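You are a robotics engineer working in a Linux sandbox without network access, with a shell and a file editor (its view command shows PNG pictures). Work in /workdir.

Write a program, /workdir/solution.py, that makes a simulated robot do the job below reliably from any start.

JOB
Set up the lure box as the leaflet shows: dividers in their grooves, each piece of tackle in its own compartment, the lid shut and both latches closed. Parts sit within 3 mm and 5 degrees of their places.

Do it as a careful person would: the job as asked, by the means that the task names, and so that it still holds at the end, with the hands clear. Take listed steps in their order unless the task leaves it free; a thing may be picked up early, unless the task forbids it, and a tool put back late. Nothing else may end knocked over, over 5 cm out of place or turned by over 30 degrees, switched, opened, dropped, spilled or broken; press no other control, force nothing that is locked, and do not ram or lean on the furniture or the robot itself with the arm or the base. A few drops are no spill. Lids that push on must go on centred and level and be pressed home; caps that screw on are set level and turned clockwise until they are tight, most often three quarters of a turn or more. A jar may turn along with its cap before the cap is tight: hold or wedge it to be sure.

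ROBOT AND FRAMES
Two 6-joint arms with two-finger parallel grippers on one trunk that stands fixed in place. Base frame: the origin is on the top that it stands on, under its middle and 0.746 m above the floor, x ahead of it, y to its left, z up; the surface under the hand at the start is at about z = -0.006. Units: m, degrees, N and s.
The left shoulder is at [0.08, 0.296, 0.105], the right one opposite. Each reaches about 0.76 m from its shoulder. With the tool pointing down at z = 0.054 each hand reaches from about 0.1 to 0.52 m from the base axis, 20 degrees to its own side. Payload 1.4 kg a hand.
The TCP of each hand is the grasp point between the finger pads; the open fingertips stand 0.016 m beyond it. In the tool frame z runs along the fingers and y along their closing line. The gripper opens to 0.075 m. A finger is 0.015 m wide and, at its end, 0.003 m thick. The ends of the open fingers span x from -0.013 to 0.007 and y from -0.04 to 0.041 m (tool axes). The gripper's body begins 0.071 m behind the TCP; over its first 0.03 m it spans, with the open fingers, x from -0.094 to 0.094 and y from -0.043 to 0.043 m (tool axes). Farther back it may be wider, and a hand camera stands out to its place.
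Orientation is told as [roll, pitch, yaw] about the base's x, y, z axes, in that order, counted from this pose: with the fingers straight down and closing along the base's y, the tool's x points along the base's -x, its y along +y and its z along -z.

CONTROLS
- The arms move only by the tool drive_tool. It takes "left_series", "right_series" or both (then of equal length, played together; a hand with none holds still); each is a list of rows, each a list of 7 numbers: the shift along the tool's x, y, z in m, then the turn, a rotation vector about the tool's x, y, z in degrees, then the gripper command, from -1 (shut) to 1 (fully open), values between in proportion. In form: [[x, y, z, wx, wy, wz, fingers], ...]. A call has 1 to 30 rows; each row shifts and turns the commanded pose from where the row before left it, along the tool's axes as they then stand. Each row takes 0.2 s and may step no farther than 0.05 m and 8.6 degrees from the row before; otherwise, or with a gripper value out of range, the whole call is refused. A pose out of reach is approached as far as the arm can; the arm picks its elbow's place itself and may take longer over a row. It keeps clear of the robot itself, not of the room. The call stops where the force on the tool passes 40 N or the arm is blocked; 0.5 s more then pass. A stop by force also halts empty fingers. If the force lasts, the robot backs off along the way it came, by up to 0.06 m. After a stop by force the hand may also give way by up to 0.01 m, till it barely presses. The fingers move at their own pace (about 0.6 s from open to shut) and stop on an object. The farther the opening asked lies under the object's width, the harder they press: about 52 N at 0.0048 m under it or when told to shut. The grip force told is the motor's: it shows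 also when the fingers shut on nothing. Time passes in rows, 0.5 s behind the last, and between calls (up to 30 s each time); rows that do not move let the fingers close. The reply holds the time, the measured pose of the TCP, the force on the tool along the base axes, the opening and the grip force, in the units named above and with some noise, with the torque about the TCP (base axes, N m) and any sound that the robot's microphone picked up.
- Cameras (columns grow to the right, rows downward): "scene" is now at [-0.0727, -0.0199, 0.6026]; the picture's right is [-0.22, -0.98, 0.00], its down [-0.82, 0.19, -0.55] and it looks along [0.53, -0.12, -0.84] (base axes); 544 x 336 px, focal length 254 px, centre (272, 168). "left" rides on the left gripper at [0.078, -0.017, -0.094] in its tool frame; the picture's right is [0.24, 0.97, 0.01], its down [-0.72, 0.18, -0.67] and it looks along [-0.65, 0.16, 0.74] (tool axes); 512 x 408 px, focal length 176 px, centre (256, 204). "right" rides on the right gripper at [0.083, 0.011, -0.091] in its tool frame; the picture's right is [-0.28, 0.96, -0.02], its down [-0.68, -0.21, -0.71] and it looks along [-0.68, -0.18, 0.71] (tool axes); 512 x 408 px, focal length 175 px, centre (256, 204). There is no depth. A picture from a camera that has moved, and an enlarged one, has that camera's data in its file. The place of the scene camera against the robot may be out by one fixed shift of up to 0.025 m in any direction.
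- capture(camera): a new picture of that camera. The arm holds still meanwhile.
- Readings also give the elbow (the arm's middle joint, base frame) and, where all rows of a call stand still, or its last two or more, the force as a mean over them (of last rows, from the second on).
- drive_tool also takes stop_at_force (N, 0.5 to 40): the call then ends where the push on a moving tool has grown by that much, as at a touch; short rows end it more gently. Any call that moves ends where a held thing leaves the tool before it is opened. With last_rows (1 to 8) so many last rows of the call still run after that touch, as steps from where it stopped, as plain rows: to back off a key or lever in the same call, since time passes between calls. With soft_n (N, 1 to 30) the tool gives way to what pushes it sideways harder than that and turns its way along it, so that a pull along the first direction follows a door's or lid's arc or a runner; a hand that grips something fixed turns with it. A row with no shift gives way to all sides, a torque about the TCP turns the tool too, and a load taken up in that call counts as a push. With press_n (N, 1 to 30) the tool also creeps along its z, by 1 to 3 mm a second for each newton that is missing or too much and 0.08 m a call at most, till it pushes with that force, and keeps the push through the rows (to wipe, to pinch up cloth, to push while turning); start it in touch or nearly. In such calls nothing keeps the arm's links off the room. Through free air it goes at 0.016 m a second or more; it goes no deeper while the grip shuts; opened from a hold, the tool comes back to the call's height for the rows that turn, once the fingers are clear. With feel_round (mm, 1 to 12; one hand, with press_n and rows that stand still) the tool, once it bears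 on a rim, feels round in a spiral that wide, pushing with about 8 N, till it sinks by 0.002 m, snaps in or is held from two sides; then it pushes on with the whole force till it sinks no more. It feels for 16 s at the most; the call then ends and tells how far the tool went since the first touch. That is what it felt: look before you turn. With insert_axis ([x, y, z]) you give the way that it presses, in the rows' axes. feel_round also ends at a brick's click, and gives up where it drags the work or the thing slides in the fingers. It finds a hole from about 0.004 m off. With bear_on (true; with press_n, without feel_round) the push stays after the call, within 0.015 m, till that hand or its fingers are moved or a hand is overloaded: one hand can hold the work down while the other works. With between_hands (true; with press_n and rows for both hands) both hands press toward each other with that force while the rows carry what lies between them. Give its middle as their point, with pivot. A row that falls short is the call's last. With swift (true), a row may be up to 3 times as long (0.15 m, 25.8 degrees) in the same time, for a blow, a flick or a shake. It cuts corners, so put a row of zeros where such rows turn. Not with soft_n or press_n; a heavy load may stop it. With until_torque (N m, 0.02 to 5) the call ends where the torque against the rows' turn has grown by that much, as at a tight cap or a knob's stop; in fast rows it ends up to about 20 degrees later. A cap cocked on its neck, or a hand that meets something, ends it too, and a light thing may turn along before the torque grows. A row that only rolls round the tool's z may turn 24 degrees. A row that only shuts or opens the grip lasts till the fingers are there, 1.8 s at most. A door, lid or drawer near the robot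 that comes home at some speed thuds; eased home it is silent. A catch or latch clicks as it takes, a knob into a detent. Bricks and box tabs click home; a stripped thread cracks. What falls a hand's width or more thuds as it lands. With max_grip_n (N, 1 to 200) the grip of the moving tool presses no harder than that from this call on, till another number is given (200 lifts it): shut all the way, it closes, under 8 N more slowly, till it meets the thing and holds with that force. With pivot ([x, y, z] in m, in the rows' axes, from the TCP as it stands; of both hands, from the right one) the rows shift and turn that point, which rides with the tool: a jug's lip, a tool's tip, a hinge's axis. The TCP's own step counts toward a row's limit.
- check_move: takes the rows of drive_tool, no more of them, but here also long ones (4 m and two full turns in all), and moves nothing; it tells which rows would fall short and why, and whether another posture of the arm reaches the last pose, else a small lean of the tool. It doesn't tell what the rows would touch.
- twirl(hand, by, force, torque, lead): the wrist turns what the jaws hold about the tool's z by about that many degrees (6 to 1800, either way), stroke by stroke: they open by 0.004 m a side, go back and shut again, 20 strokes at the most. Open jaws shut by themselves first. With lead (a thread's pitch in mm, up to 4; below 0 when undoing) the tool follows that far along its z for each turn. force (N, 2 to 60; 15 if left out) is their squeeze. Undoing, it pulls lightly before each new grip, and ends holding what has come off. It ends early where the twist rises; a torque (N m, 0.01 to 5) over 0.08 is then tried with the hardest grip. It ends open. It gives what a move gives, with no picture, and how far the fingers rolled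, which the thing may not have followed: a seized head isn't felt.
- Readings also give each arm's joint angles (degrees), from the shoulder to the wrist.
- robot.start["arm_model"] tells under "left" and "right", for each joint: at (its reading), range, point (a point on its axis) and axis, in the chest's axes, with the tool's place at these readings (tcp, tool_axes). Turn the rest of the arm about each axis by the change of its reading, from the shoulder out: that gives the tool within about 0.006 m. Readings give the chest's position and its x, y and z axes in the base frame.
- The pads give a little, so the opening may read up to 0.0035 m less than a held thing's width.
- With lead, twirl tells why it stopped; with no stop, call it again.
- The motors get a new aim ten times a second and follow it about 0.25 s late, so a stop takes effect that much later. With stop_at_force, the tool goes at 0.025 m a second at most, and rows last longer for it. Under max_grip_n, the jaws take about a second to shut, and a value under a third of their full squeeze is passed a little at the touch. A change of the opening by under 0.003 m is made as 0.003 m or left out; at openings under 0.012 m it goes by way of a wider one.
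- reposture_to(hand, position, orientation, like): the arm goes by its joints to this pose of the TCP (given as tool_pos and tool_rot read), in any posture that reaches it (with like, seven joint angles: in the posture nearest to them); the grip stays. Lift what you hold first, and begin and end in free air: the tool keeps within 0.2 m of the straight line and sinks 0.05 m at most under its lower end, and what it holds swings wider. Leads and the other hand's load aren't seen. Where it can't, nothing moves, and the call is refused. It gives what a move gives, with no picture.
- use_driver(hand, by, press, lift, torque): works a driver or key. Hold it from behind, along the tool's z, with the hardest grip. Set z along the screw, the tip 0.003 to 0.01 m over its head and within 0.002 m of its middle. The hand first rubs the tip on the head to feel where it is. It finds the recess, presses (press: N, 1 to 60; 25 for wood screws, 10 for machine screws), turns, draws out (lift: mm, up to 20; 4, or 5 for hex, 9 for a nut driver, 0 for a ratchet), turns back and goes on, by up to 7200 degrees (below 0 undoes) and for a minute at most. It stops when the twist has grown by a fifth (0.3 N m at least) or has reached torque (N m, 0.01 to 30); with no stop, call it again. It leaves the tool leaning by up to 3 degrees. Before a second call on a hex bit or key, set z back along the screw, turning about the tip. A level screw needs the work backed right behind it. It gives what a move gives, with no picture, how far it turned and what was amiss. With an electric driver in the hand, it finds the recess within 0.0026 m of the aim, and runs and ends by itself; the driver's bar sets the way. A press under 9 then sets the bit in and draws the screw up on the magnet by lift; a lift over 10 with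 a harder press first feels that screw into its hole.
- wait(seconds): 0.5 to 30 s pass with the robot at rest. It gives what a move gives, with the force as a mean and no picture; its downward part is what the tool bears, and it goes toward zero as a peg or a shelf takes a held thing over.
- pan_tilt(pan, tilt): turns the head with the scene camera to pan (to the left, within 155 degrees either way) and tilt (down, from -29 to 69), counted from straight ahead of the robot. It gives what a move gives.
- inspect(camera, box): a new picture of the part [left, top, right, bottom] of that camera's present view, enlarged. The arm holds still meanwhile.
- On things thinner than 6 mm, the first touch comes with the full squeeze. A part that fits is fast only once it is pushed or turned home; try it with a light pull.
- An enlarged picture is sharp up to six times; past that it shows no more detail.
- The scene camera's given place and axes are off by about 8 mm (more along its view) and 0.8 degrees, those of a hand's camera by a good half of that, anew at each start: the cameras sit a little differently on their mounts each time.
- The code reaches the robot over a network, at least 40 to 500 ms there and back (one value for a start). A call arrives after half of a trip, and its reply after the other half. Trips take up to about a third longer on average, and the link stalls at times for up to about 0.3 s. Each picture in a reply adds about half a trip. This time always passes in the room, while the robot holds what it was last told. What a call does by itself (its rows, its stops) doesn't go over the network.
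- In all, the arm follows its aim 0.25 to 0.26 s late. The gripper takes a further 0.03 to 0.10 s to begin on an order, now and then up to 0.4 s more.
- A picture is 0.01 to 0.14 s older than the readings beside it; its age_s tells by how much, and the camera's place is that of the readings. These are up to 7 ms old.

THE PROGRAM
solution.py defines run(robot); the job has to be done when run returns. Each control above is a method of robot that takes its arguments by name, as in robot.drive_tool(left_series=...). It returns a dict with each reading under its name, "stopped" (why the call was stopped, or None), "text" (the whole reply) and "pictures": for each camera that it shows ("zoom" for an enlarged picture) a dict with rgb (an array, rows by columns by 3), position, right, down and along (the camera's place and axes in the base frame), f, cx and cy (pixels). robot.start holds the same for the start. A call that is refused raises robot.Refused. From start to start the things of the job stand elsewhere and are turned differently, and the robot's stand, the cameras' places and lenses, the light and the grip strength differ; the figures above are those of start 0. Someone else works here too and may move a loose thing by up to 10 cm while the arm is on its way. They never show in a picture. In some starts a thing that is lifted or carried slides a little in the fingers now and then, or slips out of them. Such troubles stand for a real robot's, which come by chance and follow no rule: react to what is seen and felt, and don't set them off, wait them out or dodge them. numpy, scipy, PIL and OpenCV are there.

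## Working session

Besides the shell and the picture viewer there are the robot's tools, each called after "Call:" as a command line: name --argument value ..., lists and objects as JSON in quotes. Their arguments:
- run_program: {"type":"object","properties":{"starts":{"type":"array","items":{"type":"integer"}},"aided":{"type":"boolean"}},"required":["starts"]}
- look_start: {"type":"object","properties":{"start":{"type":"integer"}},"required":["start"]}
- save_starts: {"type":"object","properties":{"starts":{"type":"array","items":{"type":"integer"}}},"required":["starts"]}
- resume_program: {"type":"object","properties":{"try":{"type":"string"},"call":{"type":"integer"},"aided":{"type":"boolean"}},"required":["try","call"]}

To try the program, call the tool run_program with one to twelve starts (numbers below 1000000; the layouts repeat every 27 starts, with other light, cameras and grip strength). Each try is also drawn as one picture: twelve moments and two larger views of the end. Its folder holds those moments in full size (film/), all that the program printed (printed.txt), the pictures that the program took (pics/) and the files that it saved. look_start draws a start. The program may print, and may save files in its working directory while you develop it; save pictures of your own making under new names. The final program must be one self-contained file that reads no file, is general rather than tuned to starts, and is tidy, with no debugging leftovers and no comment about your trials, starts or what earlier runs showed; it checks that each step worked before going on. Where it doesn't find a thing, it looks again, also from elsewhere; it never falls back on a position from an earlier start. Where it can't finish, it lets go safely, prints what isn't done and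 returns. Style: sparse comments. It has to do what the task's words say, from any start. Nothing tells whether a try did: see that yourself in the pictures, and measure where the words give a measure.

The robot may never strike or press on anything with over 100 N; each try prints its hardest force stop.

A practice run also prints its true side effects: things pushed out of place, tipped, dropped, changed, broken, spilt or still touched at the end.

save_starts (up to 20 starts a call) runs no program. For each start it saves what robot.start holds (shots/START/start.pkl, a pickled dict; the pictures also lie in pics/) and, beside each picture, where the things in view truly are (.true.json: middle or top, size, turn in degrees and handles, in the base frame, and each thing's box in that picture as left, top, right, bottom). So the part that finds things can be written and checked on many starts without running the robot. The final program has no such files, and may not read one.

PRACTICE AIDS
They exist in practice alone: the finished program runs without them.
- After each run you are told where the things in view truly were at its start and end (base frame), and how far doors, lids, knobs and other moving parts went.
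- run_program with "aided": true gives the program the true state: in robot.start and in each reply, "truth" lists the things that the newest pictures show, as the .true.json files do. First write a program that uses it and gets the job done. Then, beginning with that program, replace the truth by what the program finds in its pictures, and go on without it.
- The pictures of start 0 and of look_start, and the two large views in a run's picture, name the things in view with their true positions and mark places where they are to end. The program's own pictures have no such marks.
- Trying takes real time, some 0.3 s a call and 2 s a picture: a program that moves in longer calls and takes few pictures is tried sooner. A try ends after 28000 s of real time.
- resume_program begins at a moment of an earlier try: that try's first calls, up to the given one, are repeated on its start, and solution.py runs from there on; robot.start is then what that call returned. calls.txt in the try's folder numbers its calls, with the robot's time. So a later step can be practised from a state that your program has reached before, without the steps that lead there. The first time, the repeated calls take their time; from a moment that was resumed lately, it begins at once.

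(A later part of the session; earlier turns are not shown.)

```bash
cd /workdir && ls dev runs && wc -l dev/p*.py && ls runs/024_start114 runs/024_start119
```

```text
dev:
armcal2.pkl
c1.pkl
c1.py
c2.py
c3.py
c4.pkl
c4.py
c4b.py
c5.pkl
c5.py
c6.py
c7.py
c8.py
c9.py
cx.pkl
dbg.py
f1.py
f2.py
fake.py
g1.py
g2.py
g3.py
g4.py
g5.py
g6.py
g7.py
g8.py
g9.py
j1.py
j2.py
j3.py
layouts.pkl
layouts.py
lib.py
logwrap.py
m1.py
m2.py
m3.py
m4.py
m5.py
m6.py
m7.py
m8.py
mk.sh
mont.py
old_p2.py
old_p2b.py
old_p7.py
p0_core.py
p1_body.py
p2_see.py
p3_lines.py
p4_rig.py
p5_find.py
p5_match.py
p6_scene.py
p7_plan.py
p8_job.py
probe2.py
r10.py
r2.py
r3.py
r4.py
r5.py
r6.py
r7.py
r8.py
r9.py
rd.py
scenecal.pkl
truth.py

runs:
002_start1
004_start0
005_start11
005_start18
005_start21
005_start24
005_start25
005_start3
005_start4
005_start7
006_start0
007_start0
008_start0
010_start0
011_start0
011_start17
011_start21
011_start3
012_start0
015_start0
015_start108
016_start0
017_start0
018_start0
019_start0
020_start0
021_start108
021_start113
021_start114
021_start119
022_start113
022_start114
022_start119
023_start108
023_start113
023_start114
023_start119
024_start114
024_start119
  166 dev/p0_core.py
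   92 dev/p1_body.py
   91 dev/p2_see.py
  131 dev/p3_lines.py
  372 dev/p4_rig.py
  197 dev/p5_find.py
   82 dev/p5_match.py
  257 dev/p6_scene.py
   98 dev/p7_plan.py
  367 dev/p8_job.py
   38 dev/probe2.py
 1891 total
runs/024_start114:
calls.txt
film
film.png
pics
printed.txt
solution.py

runs/024_start119:
calls.txt
film
film.png
pics
printed.txt
solution.py
```

```bash
cd /workdir && cat dev/p0_core.py dev/p1_body.py dev/p2_see.py
```

```text
"""Stocks the lure box as its leaflet shows, then shuts the lid and both latches."""
import copy
import itertools
import re
from collections import namedtuple

import cv2
import numpy as np
from scipy import ndimage
from scipy.spatial import ConvexHull
from scipy.spatial.transform import Rotation

rad, deg, norm = np.radians, np.degrees, np.linalg.norm
UP = np.array([0.0, 0.0, 1.0])
DOWN = np.diag([-1.0, 1.0, -1.0])


# ---------------------------------------------------------------- geometry

def rot(v):
    return cv2.Rodrigues(np.asarray(v, float))[0]


def rotvec(R):
    return Rotation.from_matrix(R).as_rotvec()


def rx(a):
    return rot([rad(a), 0, 0])


def ry(a):
    return rot([0, rad(a), 0])


def rz(a):
    return rot([0, 0, rad(a)])


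def unit(v):
    v = np.asarray(v, float)
    return v / (norm(v, axis=-1, keepdims=True) + 1e-12)


def wrap(a, period=360.0):
    return (a + period / 2) % period - period / 2


def pose(p=(0, 0, 0), R=None):
    T = np.eye(4)
    T[:3, 3] = p
    if R is not None:
        T[:3, :3] = R
    return T


def inv(T):
    return pose(-T[:3, :3].T @ T[:3, 3], T[:3, :3].T)


def apply(T, p):
    return np.asarray(p, float) @ T[:3, :3].T + T[:3, 3]


def shifted(T, d):
    return pose(T[:3, 3] + d, T[:3, :3])


def nudged(T, x):
    """T shifted by x[:3] and turned about its own origin by x[3:], both in the outer axes."""
    return pose(T[:3, 3] + x[:3], rot(x[3:6]) @ T[:3, :3])


def gap(A, B):
    """The nudge that takes A to B."""
    return np.r_[B[:3, 3] - A[:3, 3], rotvec(B[:3, :3] @ A[:3, :3].T)]


def yaw_of(T):
    return deg(np.arctan2(T[1, 0], T[0, 0]))


# ---------------------------------------------------------------- kinematics

ARM_BASE = {'left': np.array([0.06, 0.3, 0.105]), 'right': np.array([0.06, -0.3, 0.105])}
SHOULDER, UPPER, FORE, FORE_BEND, WRIST = 0.02, 0.26403, 0.25225, 13.75, 0.074
FLANGE = np.array([0.044, 0.0, 0.1663])
Q_LOW = np.array([-148.0, -88, 2, -88, -88, -118])
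Q_HIGH = np.array([148.0, 118, 175, 88, 88, 118])


def chain(side, q):
    """The tool's pose, and a point on each joint's axis with that axis."""
    Z = rz(q[0])
    out, across = Z[:, 0], Z[:, 1]

    def link(a):
        return np.sin(rad(a)) * out + np.cos(rad(a)) * UP

    shoulder = ARM_BASE[side] + SHOULDER * out
    elbow = shoulder + UPPER * link(q[1])
    wrist = elbow + FORE * link(q[1] + q[2] - FORE_BEND)
    knuckle = wrist + WRIST * link(q[1] + q[2] + q[3])
    R4 = Z @ ry(q[1] + q[2] + q[3])
    R = R4 @ rx(q[4]) @ rz(q[5])
    points = np.array([ARM_BASE[side], shoulder, elbow, wrist, knuckle, knuckle])
    axes = np.array([UP, across, across, across, R4[:, 0], R[:, 2]])
    return pose(knuckle + R @ FLANGE, R), points, axes


def fk(side, q):
    return chain(side, q)[0]


def ik(side, T):
    """Joint angles for a tool pose, or None where the arm is too short."""
    R = T[:3, :3]
    k = T[:3, 3] - R @ FLANGE - ARM_BASE[side]
    q0 = deg(np.arctan2(k[1], k[0]))
    L = rz(-q0) @ R
    pitch = deg(np.arctan2(L[0, 2], L[2, 2])) % 360
    M = ry(-pitch) @ L
    r = np.hypot(k[0], k[1]) - SHOULDER - WRIST * np.sin(rad(pitch))
    h = k[2] - WRIST * np.cos(rad(pitch))
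    c = (r * r + h * h - UPPER ** 2 - FORE ** 2) / (2 * UPPER * FORE)
    if abs(c) > 1:
        return None
    bend = np.arccos(c)
    q1 = deg(np.arctan2(r, h) - np.arctan2(FORE * np.sin(bend), UPPER + FORE * c))
    q2 = deg(bend) + FORE_BEND
    return np.array([q0, q1, q2, pitch - q1 - q2, deg(np.arctan2(-M[1, 2], M[2, 2])),
                     deg(np.arctan2(-M[0, 1], M[0, 0]))])


def read_pose(reply, side):
    a = reply[side + '_tool_rot']
    return pose(reply[side + '_tool_pos'], rz(a[2]) @ ry(a[1]) @ rx(a[0]) @ DOWN)


def jacobian(side, q):
    """The tool's nudge for a degree of each joint."""
    T, points, axes = chain(side, q)
    return rad(np.vstack([np.cross(axes, T[:3, 3] - points).T, axes.T]))


def joints_near(side, q, T, doubt):
    """Joint angles within about doubt of q that fit the tool's reading T."""
    weight = 1 / np.array([0.0001] * 3 + [0.001] * 3)
    J = jacobian(side, q) * weight[:, None]
    return q + np.linalg.solve(J.T @ J + np.eye(6) / doubt ** 2, J.T @ (weight * gap(fk(side, q), T)))


def read_joints(reply, side):
    q = np.array(reply[side + '_joint angles'])[[0, 1, 3, 4, 5, 6]] - [0, 0, 0, 0, 90, 0]
    if side == 'left':
        q *= [-1, 1, 1, 1, -1, -1]
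    return joints_near(side, q, read_pose(reply, side), 0.04)


def weight_torques(side, q):
    T, points, axes = chain(side, q)
    middles = np.vstack([(points[1:4] + points[2:5]) / 2, points[4], apply(T, [-0.04, 0, -0.1])])
    weights = 9.81 * np.array([1.2, 1.0, 0.45, 0.4, 0.8]) * (np.arange(1, 6) >= np.arange(6)[:, None])
    lever = weights @ middles - weights.sum(1)[:, None] * points
    return lever[:, 0] * axes[:, 1] - lever[:, 1] * axes[:, 0]


# ---------------------------------------------------------------- solids: blocks, and balls (x, y, z, radius)

def beads(a, b, n):
    return np.linspace(np.array(a, float), np.array(b, float), n)


def moved(T, balls):
    return np.c_[apply(T, balls[:, :3]), balls[:, 3]]


def block(T, lo, hi, rounding=0.0):
    """The span from lo to hi in the frame T; its upright edges may be rounded."""
    lo, hi = np.array(lo, float), np.array(hi, float)
    return T @ pose((lo + hi) / 2), (hi - lo) / 2, rounding


def drum(T, radius, bottom, top):
    return block(T, [-radius, -radius, bottom], [radius, radius, top], radius)


def around(balls):
    """A block that holds these balls."""
    middle = balls[:, :3].mean(0)
    axes = np.linalg.svd(balls[:, :3] - middle)[2].T
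    local = (balls[:, :3] - middle) @ axes
    return block(pose(middle, axes), (local - balls[:, 3:]).min(0), (local + balls[:, 3:]).max(0))


def corners(b):
    return apply(b[0], b[1] * np.array([[i, j, k] for i in (-1, 1) for j in (-1, 1) for k in (-1, 1)]))


class Solids:
    def __init__(self, blocks):
        self.blocks = list(blocks)
        self.T, self.half, self.rounding = (np.array([b[k] for b in blocks]) for k in range(3))

    def distances(self, P, pick=slice(None)):
        T, half, r = self.T[pick], self.half[pick], self.rounding[pick, None]
        d = np.abs((P[None] - T[:, None, :3, 3]) @ T[:, :3, :3]) - half[:, None]
        x, y, z = d[..., 0] + r, d[..., 1] + r, d[..., 2]
        flat = np.hypot(np.maximum(x, 0), np.maximum(y, 0)) + np.minimum(np.maximum(x, y), 0) - r
        return np.hypot(np.maximum(flat, 0), np.maximum(z, 0)) + np.minimum(np.maximum(flat, z), 0)

    def clearance(self, balls, most=0.05):
        """The least distance to any of the balls, counted up to most."""
        middle = balls[:, :3].mean(0)
        size = (norm(balls[:, :3] - middle, axis=1) + balls[:, 3]).max()
        near = self.distances(middle[None])[:, 0] < size + most
        return min(most, (self.distances(balls[:, :3], near) - balls[:, 3]).min()) if near.any() else most


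# ---------------------------------------------------------------- the robot's body

OPEN, TIP = 0.075, 0.0163


def finger_balls():
    """One finger, its pad in the plane y = 0: a triangle that thickens towards the hand."""
    z, back, front, thick = np.array([[-60, -50, -40, -20, -10, 0, 16], [-94, -66, -50, -33, -27, -20, -5],
                                      [12.5, 11.7, 11, 9.4, 8.7, 8, 6], [23, 22, 18, 10.5, 6.5, 4.3, 2.4]]) / 1000
    rows = []
    for h in np.array([15, 11, 7, 3, -1, -5, -10, -15, -21, -28, -37, -48]) / 1000:
        r = np.interp(h, z, thick) / 2
        rows.append(beads([np.interp(h, z, back) + r, r, h, r], [np.interp(h, z, front) - r, r, h, r], 3 + int(h < 5)))
    return np.vstack(rows)


FINGER = finger_balls()
HEEL = beads([-0.088, 0.012, -0.069, 0.012], [0.002, 0.012, -0.069, 0.012], 6)
PALM = np.array([[x, y, -0.086, 0.018] for x in (-0.081, -0.056, -0.032, -0.007) for y in (-0.029, 0, 0.029)])
BARREL = beads([-0.044, 0, -0.115, 0.032], [-0.044, 0, -0.19, 0.032], 4)
STALK = {side: np.vstack([beads([0, 0, -0.125, 0.012], [0.09, y, -0.107, 0.012], 5), [0.09, y, -0.105, 0.026]])
         for side, y in (('left', -0.016), ('right', 0.016))}
MAST = [drum(pose(), 0.053, -0.02, 0.04), drum(pose(), 0.042, 0, 0.095), drum(pose([0, 0, 0.08], ry(-19.5)), 0.02, 0, 0.48)]
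FRAME = MAST + [block(pose(p * [1, 1, 0]), [-0.042, -0.107, -0.02], [0.039, 0.107, 0.009]) for p in ARM_BASE.values()] + [
    drum(pose(p * [1, 1, 0]), 0.04, 0, 0.13) for p in ARM_BASE.values()]


def hand_parts(side, width):
    finger, heel, flip = FINGER + [0, width / 2, 0, 0], HEEL + [0, width / 2, 0, 0], [1, -1, 1, 1]
    return [finger, finger * flip, heel, heel * flip, PALM, BARREL, STALK[side]]


def link_parts(side, q, stand):
    """The tool's pose, and the wrist, forearm and upper arm."""
    T, (_, shoulder, elbow, wrist, knuckle, _), axes = chain(side, q)
    crook = elbow + 0.06 * rot(rad(FORE_BEND - 90) * axes[1]) @ unit(wrist - elbow)
    joint = np.array([[*wrist, 0.045], [*knuckle, 0.04], [*(knuckle - 0.06 * axes[4]), 0.042]])
    parts = [joint, beads([*crook, 0.05], [*wrist, 0.036], 7), beads([*shoulder, 0.042], [*elbow, 0.048], 7)]
    return stand @ T, [moved(stand, part) for part in parts]

# ---------------------------------------------------------------- pictures

def camera_pose(pic):
    U, _, V = np.linalg.svd(np.array([pic['right'], pic['down'], pic['along']]).T)
    return pose(pic['position'], U @ V)


def sample(image, uv):
    uv = np.asarray(uv, np.float32)
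    flat = uv.reshape(-1, 2)
    n = len(flat)
    grid = np.resize(flat, (n // 1024 + 1, 1024, 2)) if n > 1024 else np.resize(flat, (1, n + 1, 2))
    out = cv2.remap(image, grid, None, cv2.INTER_LINEAR, borderMode=cv2.BORDER_REPLICATE)
    return out.reshape(-1, *image.shape[2:])[:n].reshape(uv.shape[:-1] + image.shape[2:])


class View:
    """A picture, the best guess of its camera's pose, and a mask of what hides the scene."""

    def __init__(self, pic, T):
        self.rgb = np.asarray(pic['rgb'], np.float32)
        self.grey = cv2.cvtColor(self.rgb, cv2.COLOR_RGB2GRAY)
        self.logs = np.log(cv2.GaussianBlur(self.rgb, (0, 0), 0.6) + 40)
        self.f, self.c, self.T = pic['f'], np.array([pic['cx'], pic['cy']]) - 0.5, T
        self.size = np.array(self.grey.shape[::-1])
        self.hidden, self.layers, self.white = np.zeros(self.grey.shape, np.uint8), {}, None

    def pixels(self, C):
        return self.c + self.f * C[..., :2] / np.maximum(C[..., 2:], 1e-3)

    def project(self, P):
        return self.pixels(apply(inv(self.T), P))

    def rays(self, uv):
        xy = (np.asarray(uv, float) - self.c) / self.f
        return unit(np.concatenate([xy, np.ones_like(xy[..., :1])], -1)) @ self.T[:3, :3].T

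    def on_level(self, uv, z):
        d = self.rays(uv)
        return self.T[:3, 3] + d * (z - self.T[2, 3]) / np.minimum(d[..., 2:], -1e-3)

    def inside(self, uv, margin=0):
        return ((uv >= margin) & (uv <= self.size - 1 - margin)).all(-1)

    def shows(self, uv, margin=0):
        return self.inside(uv, margin) & (sample(self.hidden, uv) == 0)

    def paint(self, mask, points, grow=0.0):
        """Fills the outline of a convex solid given by points or balls."""
        points = np.asarray(points, float)
        C = apply(inv(self.T), points[:, :3])
        radius = grow + (points[:, 3] if points.shape[1] > 3 else np.zeros(len(C)))
        if radius.any():
            C = (C[:, None] + radius[:, None, None] * STAR).reshape(-1, 3)
        front = C[:, 2] > 0.01
        if not front.any():
            return mask
        if not front.all():
            a, b = C[front][::max(1, front.sum() // 24), None], C[~front][None, ::max(1, (~front).sum() // 24)]
            cut = a + (b - a) * (a[..., 2:] - 0.01) / (a[..., 2:] - b[..., 2:])
            C = np.vstack([C[front], cut.reshape(-1, 3)])
        hull = cv2.convexHull(np.clip(self.pixels(C), -2e6, 2e6).astype(np.float32))
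        return cv2.fillConvexPoly(mask, np.round(hull).astype(np.int32), 255)

    def hide(self, points, grow=0.0):
        self.paint(self.hidden, points, grow)

    def without(self, solids):
        view = copy.copy(self)
        view.hidden = self.hidden.copy()
        for solid in solids:
            view.hide(corners(solid))
        return view


STAR = unit([[i, j, k] for i in (-1, 0, 1) for j in (-1, 0, 1) for k in (-1, 0, 1) if i or j or k])


def behind(P, eye, blocks):
    """Which points have one of the blocks between them and the eye."""
    hit = np.zeros(len(P), bool)
    for T, half, _ in blocks:
        I = inv(T)
        e = apply(I, eye)
        d = apply(I, P) - e + 1e-12
        a, b = (-half - e) / d, (half - e) / d
        near, far = np.minimum(a, b).max(1), np.maximum(a, b).min(1)
        hit |= (near < far) & (near < 1) & (far > 0)
    return hit
```

```bash
cd /workdir && cat dev/p3_lines.py dev/p4_rig.py
```

```text
# ---------------------------------------------------------------- straight edges

class Band:
    """Parallel straight edges that are searched for together.

    Each edge is (start, end, side, polarity): side points to where the picture is lighter,
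    and polarity is how much an edge of the opposite sense still counts.
    """

    def __init__(self, *edges, blocks=(), weight=1.0, noise=0.00015):
        self.edges, self.blocks, self.weight, self.noise = edges, blocks, weight, noise

    def candidates(self, view, M, reach):
        """The band's two visible ends, their picture normal, and the best (score, end offsets in pixels)."""
        a, b = self.edges[0][:2]
        t = np.linspace(0, 1, int(np.clip(norm(np.subtract(b, a)) / 0.001, 20, 110)))[:, None]
        P = [np.array(e[0]) + t * np.subtract(e[1], e[0]) for e in self.edges]
        C = [apply(M, p) for p in P]
        seen = (C[0][:, 2] > 0.02) & ~behind(P[0], inv(M)[:3, 3], self.blocks)
        for c in C:
            seen &= view.shows(view.pixels(c), 3)
        if seen.sum() < 8:
            return None
        uv, depth = view.pixels(C[0][seen]), C[0][seen, 2]
        length = norm(uv[-1] - uv[0])
        if length < 12:
            return None
        along = (uv[-1] - uv[0]) / length
        normal, s = np.array([along[1], -along[0]]), (uv - uv[0]) @ along / length
        scale = view.f / np.median(depth)
        far = max(1.5, reach * scale)
        step = min(0.5, far / 10)
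        n, pad = int(far / step), int(2 / step)
        offsets = np.arange(-n - pad, n + pad + 1) * step
        score = 0
        for c, (_, _, side, polarity) in zip(C, self.edges):
            here = view.pixels(c[seen])
            sense = np.sign((view.pixels(c[seen][0] + 1e-4 * M[:3, :3] @ side) - here[0]) @ normal)
            line = here[:, None] + offsets[:, None] * normal
            rise = sample(view.logs, line + 0.7 * normal) - sample(view.logs, line - 0.7 * normal)
            rise = ndimage.uniform_filter1d(rise, 5, axis=0, mode='nearest') * sense
            light = rise.mean(2)
            g = np.hypot(np.where(light > 0, light, polarity * light), polarity * 2 * rise.std(2))
            top = ndimage.maximum_filter1d(g, 2 * pad + 1, axis=1) + 1e-6
            score = score + (g / top) ** 2 * top / (top + 0.06) * view.shows(line)
        ends = np.arange(-n, n + 1, 1 + n // 40)
        grid = np.stack(np.meshgrid(ends, ends, indexing='ij'), -1).astype(np.float32)
        votes = sum(cv2.remap(row[None].astype(np.float32), grid @ np.float32([1 - k, k]) + np.float32(n + pad),
                              grid[..., 0] * 0, cv2.INTER_LINEAR) for row, k in zip(score, s))
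        peaks = np.argwhere(votes == ndimage.maximum_filter(votes, 5))
        peaks = peaks[np.argsort(-votes[tuple(peaks.T)])[:4]]
        worth = self.weight * 2.5 * np.sqrt(length * len(s) / (np.ptp(np.flatnonzero(seen)) + 1))
        found = [(votes[tuple(p)] / len(s), ends[p] * step) for p in peaks]
        noise = np.hypot(0.2, self.noise * view.f / depth[[0, -1]])
        return P[0][seen][[0, -1]], normal, noise, worth, found


def fit_bands(sights, sigma, reach, x=None):
    """Fits parameters with the prior sigma (or a covariance) so that bands lie on their edges.

    A sight is (view, place, bands): place(x) is the model's pose in the camera, bands(eye) its edges.
    Returns x, its covariance and the mean strength of the edges (0 to 1).
    """
    prior = np.diag(np.square(sigma)) if np.ndim(sigma) == 1 else sigma
    x, cov, quality = np.zeros(len(prior)) if x is None else x, prior, 0.0
    for far in (reach, max(0.001, reach / 4), 0.0007):
        beam, most = [(0.0, 0.0, -x, prior)], 1e-6
        for view, place, bands in sights:
            M, nearby = place(x), [place(x + d) for d in np.eye(len(x)) * 1e-6]
            for band in bands(inv(M)[:3, 3]):
                result = band.candidates(view, M, far)
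                if result is None:
                    continue
                ends, normal, noise, worth, found = result
                J = np.array([(view.pixels(apply(N, ends)) - view.pixels(apply(M, ends))) @ normal for N in nearby]).T / 1e-6
                most += worth * len(band.edges)
                grown = [(cost - 0.2 * worth * len(band.edges), got, dx, C) for cost, got, dx, C in beam]
                for cost, got, dx, C in beam:
                    S = np.linalg.inv(J @ C @ J.T + np.diag(noise ** 2))
                    K = C @ J.T @ S
                    for score, offset in found:
                        miss = offset - J @ dx
                        grown.append((cost + miss @ S @ miss / 2 - worth * score, got + worth * score,
                                      dx + K @ miss, C - K @ J @ C))
                beam = sorted(grown, key=lambda h: h[0])[:24]
        x, cov, quality = x + beam[0][2], beam[0][3], beam[0][1] / most
    return x, cov, quality


def block_edge(lo, hi, axis, sb, sc, eye, bevel, trim=0.003):
    """One rounded edge of a block as the eye sees it: start, end, outward direction, and which faces show."""
    b, c = (axis + 1) % 3, (axis + 2) % 3
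    start, out = np.array(lo, float), np.zeros(3)
    start[b], start[c] = (hi if sb > 0 else lo)[b] - sb * bevel, (hi if sc > 0 else lo)[c] - sc * bevel
    faces = (eye[b] - start[b]) * sb > 0, (eye[c] - start[c]) * sc > 0
    out[[b, c]] = (eye[c] - start[c], start[b] - eye[b]) if faces[0] != faces[1] else (sb, sc)
    out = unit(out) * np.sign(out[b] * sb + out[c] * sc)
    start += bevel * out
    end = start.copy()
    start[axis], end[axis] = lo[axis] + trim, hi[axis] - trim
    return start, end, out, faces


def top_edge(lo, hi, axis, side, eye, bevel, trim=0.003):
    """A block's top edge along x or y: start, end, outward direction, and whether the side face shows."""
    start, end, out, faces = block_edge(lo, hi, axis, *((side, 1) if axis == 0 else (1, side)), eye, bevel, trim)
    return start, end, (side * np.eye(3)[1 - axis] if faces[axis] else out), faces[axis]


BOX = np.array([0.135, 0.085, 0.045])
WALL, FLOOR, PITCH, ROW = 0.003, 0.003, 0.044, 0.04175


def box_bands(eye):
    lo, hi = BOX * [-1, -1, 0], BOX
    bands = []
    for axis, side in ((0, -1), (1, -1), (1, 1), (0, 1)):
        a, b = lo.copy(), hi.copy()
        (a if side > 0 else b)[1 - axis] = side * (BOX[1 - axis] - WALL)
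        *outer, out, faced = top_edge(a, b, axis, side, eye, 0.0008)
        *inner, into, _ = top_edge(a, b, axis, -side, eye, 0.0008)
        bands.append(Band((*inner, -into, 0.3), (*outer, -out if faced else out, 0.4)))
    middle = [top_edge(lo * [1, 0, 1] - [0, WALL / 2, 0], hi * [1, 0, 1] + [0, WALL / 2, 0], 0, s, eye, 0.0008, 0.005)
              for s in (-1, 1)]
    bands.insert(1, Band(*[(a, b, -out, 0.3) for a, b, out, _ in middle]))
    for axis, side in ((0, -1), (1, -1), (1, 1), (0, 1)):
        if eye[1 - axis] * side > BOX[1 - axis] + 0.1 * eye[2]:
            a, b, out, _ = block_edge(lo, hi, axis, *((side, -1) if axis == 0 else (-1, side)), eye, 0.0005)
            bands.append(Band((a, b, out, 0.2), noise=0.0005))
    return bands

# ---------------------------------------------------------------- the robot: calibration, arms, cameras

class Trouble(Exception):
    """A step that did not work."""


class Calibration:
    """What is known of the box's pose and of the errors of the joints and cameras, refined picture by picture."""

    BOX, SCENE, ARM = slice(0, 4), slice(4, 13), {'left': slice(13, 33), 'right': slice(33, 53)}
    JITTER = np.array([0.08] * 6 + [0.0003] * 3 + [0.0015] * 3)

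    def __init__(self, start):
        arm = [1.5] * 6 + [0.04, 0.06, 0.3] + [0.006] * 3 + [0.007] * 3 + [0.02] * 3 + [0.003, 0.006]
        self.cov = np.diag(np.square([0, 0, 0.007, 0] + [0.014] * 3 + [0.006] * 3 + [0.012] * 3 + arm + arm))
        self.x, self.rough_box = np.zeros(len(self.cov)), pose([0, 0, -0.006])
        self.mount = {side: inv(fk(side, read_joints(start, side))) @ camera_pose(start['pictures'][side])
                      for side in ARM_BASE}
        # Amid the work the errors nearly cancel at the fingertips.
        for side, turn in (('left', -20), ('right', 20)):
            q = np.array([turn, 10.0, 95, 75, 0, 0])
            tips = np.array([self.tool(side, q, x)[:3, 3] for x in np.eye(len(self.x) + 1, len(self.x)) * 1e-6])
            J = (tips[:-1] - tips[-1]).T / 1e-6
            self.cov -= self.cov @ J.T @ np.linalg.inv(J @ self.cov @ J.T + np.eye(3) * 0.004 ** 2) @ J @ self.cov

    def box(self, x=None):
        b = (self.x if x is None else x)[self.BOX]
        return nudged(self.rough_box, [b[0], b[1], b[2], 0, 0, b[3]])

    def joint_errors(self, side, torques, x=None):
        a = (self.x if x is None else x)[self.ARM[side]]
        return a[:6] + np.r_[0, a[6:9], 0, 0] * torques + np.array([0, 0, 0, 0.18, 0.1, 0]) * np.tanh(torques / 0.1)

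    def stand(self, side, x=None):
        """How the arm truly stands against its nominal place."""
        a = (self.x if x is None else x)[self.ARM[side]]
        return nudged(pose(ARM_BASE[side]), [*a[15:19], a[19] - 0.015, 0]) @ pose(-ARM_BASE[side])

    def tool(self, side, q, x=None):
        return self.stand(side, x) @ fk(side, q + self.joint_errors(side, weight_torques(side, q), x))

    def hand_camera(self, side, x=None):
        return nudged(self.mount[side], (self.x if x is None else x)[self.ARM[side]][9:15])

    def camera(self, view, x=None, jitter=np.zeros(12)):
        x = self.x if x is None else x
        if view.camera == 'scene':
            s = x[self.SCENE]
            return nudged(shifted(view.told, s[:3]) @ nudged(pose(), s[3:]), jitter[6:])
        return nudged(self.tool(view.camera, view.q + jitter[:6], x) @ self.hand_camera(view.camera, x), jitter[6:])

    def reset_box(self, T):
        """Starts afresh from a rough pose; the table's height is kept."""
        free = [0, 1, 3]
        self.rough_box = pose([*T[:2, 3], self.rough_box[2, 3]], T[:3, :3])
        self.x[free], self.cov[free], self.cov[:, free] = 0, 0, 0
        self.loosen_box(0.05, 12)

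    def loosen_box(self, shift, turn):
        self.cov[self.BOX, self.BOX] += np.diag(np.square([shift, shift, 0, rad(turn)]))

    def learn(self, view, place, bands, reach, least):
        """Takes in one picture of a known shape; place(x, jitter) is its pose in the camera."""
        n = len(self.x)
        prior = np.diag(np.r_[np.zeros(n), self.JITTER ** 2])
        prior[:n, :n] = self.cov
        step, cov, quality = fit_bands([(view, lambda y: place(self.x + y[:n], y[n:]), bands)], prior, reach)
        if quality > least:
            self.x, self.cov = self.x + step[:n], cov[:n, :n]
            view.T = self.camera(view, jitter=step[n:])
        return quality

    def learn_box(self, view, bands, reach, least=0.4):
        return self.learn(view, lambda x, jitter: inv(self.camera(view, x, jitter)) @ self.box(x), bands, reach, least)


class Space:
    """Where one arm is free to be, with its fingers opened to width and a load (balls in the tool's frame).

    Fingers and load may come nearer to the table, at the height floor, by dip.
    """

    frame = Solids(FRAME)

    def __init__(self, arm, blocks, floor, width, load=None, dip=0.0):
        self.side, self.stand, self.solids = arm.side, arm.stand, Solids(blocks)
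        parts = hand_parts(arm.side, width)
        tips = np.vstack(parts[:2] + ([] if load is None else [load]))
        self.hand = np.vstack([tips] + parts[2:4] + [p + [0, 0, 0, 0.002] for p in parts[4:]])
        self.floor = floor - dip * (np.arange(len(self.hand) + 3) < len(tips))

    def gaps(self, q):
        """The least distances to the room and to the robot itself."""
        T, (wrist, forearm, upper) = link_parts(self.side, q, self.stand)
        hand = np.vstack([moved(T, self.hand), wrist + [0, 0, 0, 0.005]])
        room = min((hand[:, 2] - hand[:, 3] - self.floor).min(), self.solids.clearance(hand))
        if room < -0.003:
            return room, 0.0
        a, d = upper[0, :3], upper[-1, :3] - upper[0, :3]
        nearest = a + np.clip((hand[:, :3] - a) @ d / (d @ d), 0, 1)[:, None] * d
        return (min(room, self.solids.clearance(np.vstack([forearm, upper[1:]])) - 0.005),
                min((norm(hand[:, :3] - nearest, axis=1) - hand[:, 3]).min() - 0.038, self.frame.clearance(hand),
                    self.frame.clearance(forearm)))

    def clearance(self, q):
        room, own = self.gaps(q)
        return min(room, own - 0.004)

    def passes(self, a, b, need):
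        """Whether the straight way between two joint settings keeps need(q) clear."""
        length, s = np.abs(b - a) @ [0.01, 0.01, 0.008, 0.005, 0.004, 0.0025] + 1e-9, 0.0
        while s < length:
            q = a + (b - a) * s / length
            room = self.clearance(q)
            if room < need(q):
                return False
            s += max(0.008, room)
        return True

    def route(self, a, b, margin=0.028):
        """Joint waypoints from a to b, or None. Near its ends the way may be as tight as they are."""
        ends = [(q, fk(self.side, q), self.clearance(q) - 0.002) for q in (a, b)]

        def need(q):
            p = fk(self.side, q)[:3, 3]
            return min(margin, *(room + 0.15 * norm(p - T[:3, 3]) for _, T, room in ends))

        if self.passes(a, b, need):
            return [a, b]
        rng = np.random.default_rng(1)
        trees = [[(a, None)], [(b, None)]]
        low = np.array([min(a[0], b[0]) - 25, -50, 40, 0, -50, -115])
        high = np.array([max(a[0], b[0]) + 25, 60, 130, 86, 50, 115])
        for turn in range(500):
            goal, tips = np.clip(rng.uniform(low, high), Q_LOW + 4, Q_HIGH - 4), [None, None]
            for k in (turn % 2, 1 - turn % 2):
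                node = min(trees[k], key=lambda n: np.abs(n[0] - goal) @ [2, 2, 2, 1, 1, 0.5])
                while node[0] is not goal:
                    d = goal - node[0]
                    q = goal if np.abs(d).max() <= 15 else node[0] + d * 15 / np.abs(d).max()
                    if not self.passes(q, node[0], need):
                        break
                    node = (q, node)
                    trees[k].append(node)
                tips[k], goal = node, node[0]
            if tips[0][0] is tips[1][0]:
                halves = [[], []]
                for half, node in zip(halves, tips):
                    while node:
                        half.append(node[0])
                        node = node[1]
                return self.shortened(halves[0][::-1] + halves[1][1:], need, rng)
        return None

    def shortened(self, way, need, rng):
        for _ in range(25):
            i, j = np.sort(rng.integers(len(way), size=2))
            if j > i + 1 and self.passes(way[i], way[j], need):
                way[i:j + 1] = np.linspace(way[i], way[j], j - i + 1)
        return way


class Arm:
    """One arm. Poses and joint angles are true ones; the errors of the readings and the friction are made up for."""

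    PLAY = np.array([0.18, 0.05, 0.0, 0.03, 0.08, 0.05])

    def __init__(self, rig, side):
        self.rig, self.side = rig, side
        self.command = read_pose(rig.reply, side)
        self.read = read_joints(rig.reply, side)
        self.aim, self.links, self.sense = self.read.copy(), self.read.copy(), np.zeros(6)
        self.opening, self.calibrated = OPEN, False
        self.update(self.read)

    def update(self, read):
        self.read, self.width = read, self.rig.reply[self.side + '_gripper_width']
        self.links = np.clip(self.links, read - self.PLAY, read + self.PLAY)

    @property
    def q(self):
        return self.links + self.rig.known.joint_errors(self.side, weight_torques(self.side, self.links))

    @property
    def stand(self):
        return self.rig.known.stand(self.side)

    @property
    def T(self):
        return self.tool(self.q)

    def tool(self, q):
        return self.stand @ fk(self.side, q)

    def parts(self):
        T, links = link_parts(self.side, self.q, self.stand)
        return [moved(T, part) for part in hand_parts(self.side, self.width)] + links

    def solve(self, T, margin=1.0):
        q = ik(self.side, inv(self.stand) @ T)
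        if q is None:
            return None
        read = q - self.rig.known.joint_errors(self.side, np.array([0, 8, 5.5, 0.1, 0, 0]))
        return q if (read > Q_LOW + margin).all() and (read < Q_HIGH - margin).all() and read[2] > 21 + margin else None

    def aim_for(self, q, sense):
        """The joint command under which the arm, coming in these senses, rests at q."""
        torques = weight_torques(self.side, q)
        friction = np.array([0.4, 0.3, 0.2, 0.6, 0.5, 0.55]) + np.array([0, 0.1, 0.12, 0.35, 0.5, 0]) * np.abs(torques)
        sag = np.array([0, 0.02, 0.02, 0.3, 0.55, 0]) * torques
        return q - self.rig.known.joint_errors(self.side, torques) + sense * (friction + self.PLAY) - sag

    def rows(self, poses):
        steps = [inv(A) @ B for A, B in zip([self.command] + poses, poses)]
        return [np.r_[D[:3, 3], deg(rotvec(D[:3, :3])), 2 * self.opening / OPEN - 1].tolist() for D in steps]

    def allows(self, way):
        """Whether the robot's own guard lets the arm go through these joint settings."""
        poses = [fk(self.side, self.aim_for(b, np.sign(b - a))) for a, b in zip([self.q] + way, way)]
        return 'fall short' not in self.rig.call('check_move', **{self.side + '_series': self.rows(poses[-30:])})['text']

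    def send(self, aims, step=0.04, rest=1, **options):
        """Drives through joint commands. Returns why the call was stopped, or None."""
        poses, last, before = [], self.aim, self.command
        for aim in aims:
            aim = np.clip(aim, np.maximum(Q_LOW + 0.1, [-180, -180, 18, -180, -180, -180]), Q_HIGH - 0.1)
            for n in range(1, 400):
                part = [fk(self.side, q) for q in np.linspace(last, aim, n + 1)[1:]]
                moves = np.array([gap(A, B) for A, B in zip([before] + part, part)])
                if norm(moves[:, :3], axis=1).max() < step and deg(norm(moves[:, 3:], axis=1)).max() < min(8.3, step * 300):
                    break
            poses, last, before = poses + part, aim, part[-1]
        poses += [before] * rest
        for first in range(0, len(poses), 30):
            batch = poses[first:first + 30]
            rows = self.rows(batch)
            reply = self.rig.call('drive_tool', **{self.side + '_series': rows}, **options)
            short = re.search(r'as far as the arm can: rows? (\d+)', reply['text'])
            if reply['stopped']:
                self.command, self.aim, self.sense = read_pose(reply, self.side), self.read.copy(), np.zeros(6)
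                return reply['stopped']
            if short:
                self.command = batch[int(short.group(1)) - 1]
                aim = ik(self.side, self.command)
                self.aim = self.read.copy() if aim is None else aim
                return 'out of reach'
            self.command = batch[-1]
        self.aim = last
        return None

    def follow(self, way, step=0.04, **options):
        aims, last = [], self.q
        for q in way:
            going = np.abs(q - last) > 0.06
            self.sense = np.where(going, np.sign(q - last), self.sense)
            last = np.where(going, q, last)
            aims.append(self.aim_for(q, self.sense))
        return self.send(aims, step, **options)

    def glide(self, *poses, step=0.01, **options):
        """Moves along straight lines through these poses, as far as they are in reach."""
        way = []
        for A, B in zip((self.T,) + poses, poses):
            move = gap(A, B)
            n = int(max(norm(move[:3]) / 0.008, deg(norm(move[3:])) / 3)) + 1
            way += [self.solve(nudged(A, move * k / n), -3.0) for k in range(1, n + 1)]
        return self.follow(list(itertools.takewhile(lambda q: q is not None, way)), step, **options)

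    def settle(self, T, within=0.0007, tries=5):
        """Works off what the friction has left of a move. Returns the distance that remains."""
        for attempt in range(tries + 1):
            miss = gap(self.T, T)
            if attempt == tries or (norm(miss[:3]) < within and norm(miss[3:]) < within * 15):
                return norm(miss[:3])
            weight = np.array([1, 1, 1, 0.08, 0.08, 0.08])
            J = jacobian(self.side, self.q) * weight[:, None]
            moving = np.ones(6, bool)
            for least in (0.05, 0.1, None):
                turn = np.linalg.solve((J * moving).T @ (J * moving) + np.eye(6) * 0.0004 ** 2, (J * moving).T @ (weight * miss))
                if least:
                    moving &= np.abs(turn) > least
            sense = np.where(moving, np.sign(turn), self.sense)
            aim = np.where(sense == self.sense, self.aim + turn, self.aim_for(self.q + turn, sense) - 0.15 * sense)
            self.sense = sense
            if self.send([aim]):
                return norm(gap(self.T, T)[:3])

    def set_fingers(self, opening, force=None):
        self.opening = float(np.clip(opening, 0, OPEN))
        self.send([], rest=1, **({} if force is None else {'max_grip_n': force}))
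        for _ in range(3):
            before = self.width
            if abs(before - self.opening) < 0.001:
                break
            self.send([], rest=2)
            if abs(self.width - before) < 0.0005:
                break

    def has(self, thing):
        return self.opening == 0 and max(0.0006, 0.7 * thing.width - 0.002) < self.width < 1.2 * thing.width + 0.002


class Rig:
    def __init__(self, robot):
        self.robot, self.reply = robot, robot.start
        self.known = Calibration(robot.start)
        self.arms = {side: Arm(self, side) for side in ('right', 'left')}
        self.lenses = dict(robot.start['pictures'])
        self.sounds = []

    def call(self, name, **arguments):
        reply = getattr(self.robot, name)(**arguments)
        if reply.get('heard'):
            self.sounds.append(str(reply['heard']))
        if 'right_tool_pos' in reply:
            self.reply = reply
            for arm in self.arms.values():
                arm.update(read_joints(reply, arm.side))
        return reply

    def view(self, camera, pic, white=None):
        view = View(pic, None)
        view.camera, view.told = camera, camera_pose(pic)
        if camera != 'scene':
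            arm = self.arms[camera]
            arm.update(joints_near(camera, arm.read, view.told @ inv(self.known.mount[camera]), 0.5))
            view.q = arm.links
        view.T = self.known.camera(view)
        for side, arm in self.arms.items():
            for k, part in enumerate(arm.parts()):
                if side != camera or k != 6:
                    view.hide(part, 0.002 if side == camera and k < 6 else 0.008)
        for solid in FRAME:
            view.hide(corners(solid))
        view.white = table_colour(view) if white is None else white
        return view

    def wide(self, camera):
        self.lenses[camera] = self.call('capture', camera=camera)['pictures'][camera]
        return self.view(camera, self.lenses[camera])

    def turn_head(self, pan, tilt):
        self.call('pan_tilt', pan=float(np.clip(pan, -150, 150)), tilt=float(np.clip(tilt, 0, 68)))
        return self.wide('scene')

    def close_up(self, whole, points, tiles=1):
        """An enlarged picture of these points in the latest wide view, put together from up to so many tiles."""
        left, top, w, h = cv2.boundingRect(whole.paint(np.zeros_like(whole.hidden), points))
        span, middle = np.array([w, h]), np.array([left + w / 2, top + h / 2])
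        grids = [np.array([i, j]) for i in (1, 2, 3) for j in (1, 2, 3) if i * j <= tiles]
        grid = min(grids, key=lambda g: max(1 / 6, ((span / g + 2) / whole.size).max()) * g.prod() ** 0.15)
        share = max(((span / grid + 2) / whole.size).max(), 1 / 6)
        if min(w, h) < 2 or share > 0.85:
            return whole
        size = np.round(whole.size * share).astype(int)
        total = np.minimum((size - 2) * grid + 2, whole.size)
        corner = np.clip(np.round(middle - total / 2), 0, whole.size - total).astype(int)
        mosaic = None
        for i, j in np.ndindex(*grid):
            at = corner + (total - size) * [i, j] // np.maximum(grid - 1, 1)
            tile = self.call('inspect', camera=whole.camera, box=np.r_[at, at + size].tolist())['pictures']['zoom']
            gain = (whole.rgb[at[1]:at[1] + size[1], at[0]:at[0] + size[0]].mean((0, 1)) + 1) / (np.mean(tile['rgb'], (0, 1)) + 1)
            if mosaic is None:
                shape = tuple((total * tile['f'] / whole.f).astype(int))
                mosaic = dict(tile, rgb=np.zeros(shape[::-1] + (3,), np.float32))
            A = np.float32([[1, 0, mosaic['cx'] - tile['cx']], [0, 1, mosaic['cy'] - tile['cy']]])
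            here = cv2.warpAffine(np.ones(tile['rgb'].shape[:2], np.float32), A, shape) > 0.01
            mosaic['rgb'][here] = cv2.warpAffine(np.float32(tile['rgb'] * gain), A, shape, borderMode=cv2.BORDER_REPLICATE)[here]
        view = self.view(whole.camera, mosaic, whole.white)
        view.T = whole.T @ inv(whole.told) @ view.told
        return view
```

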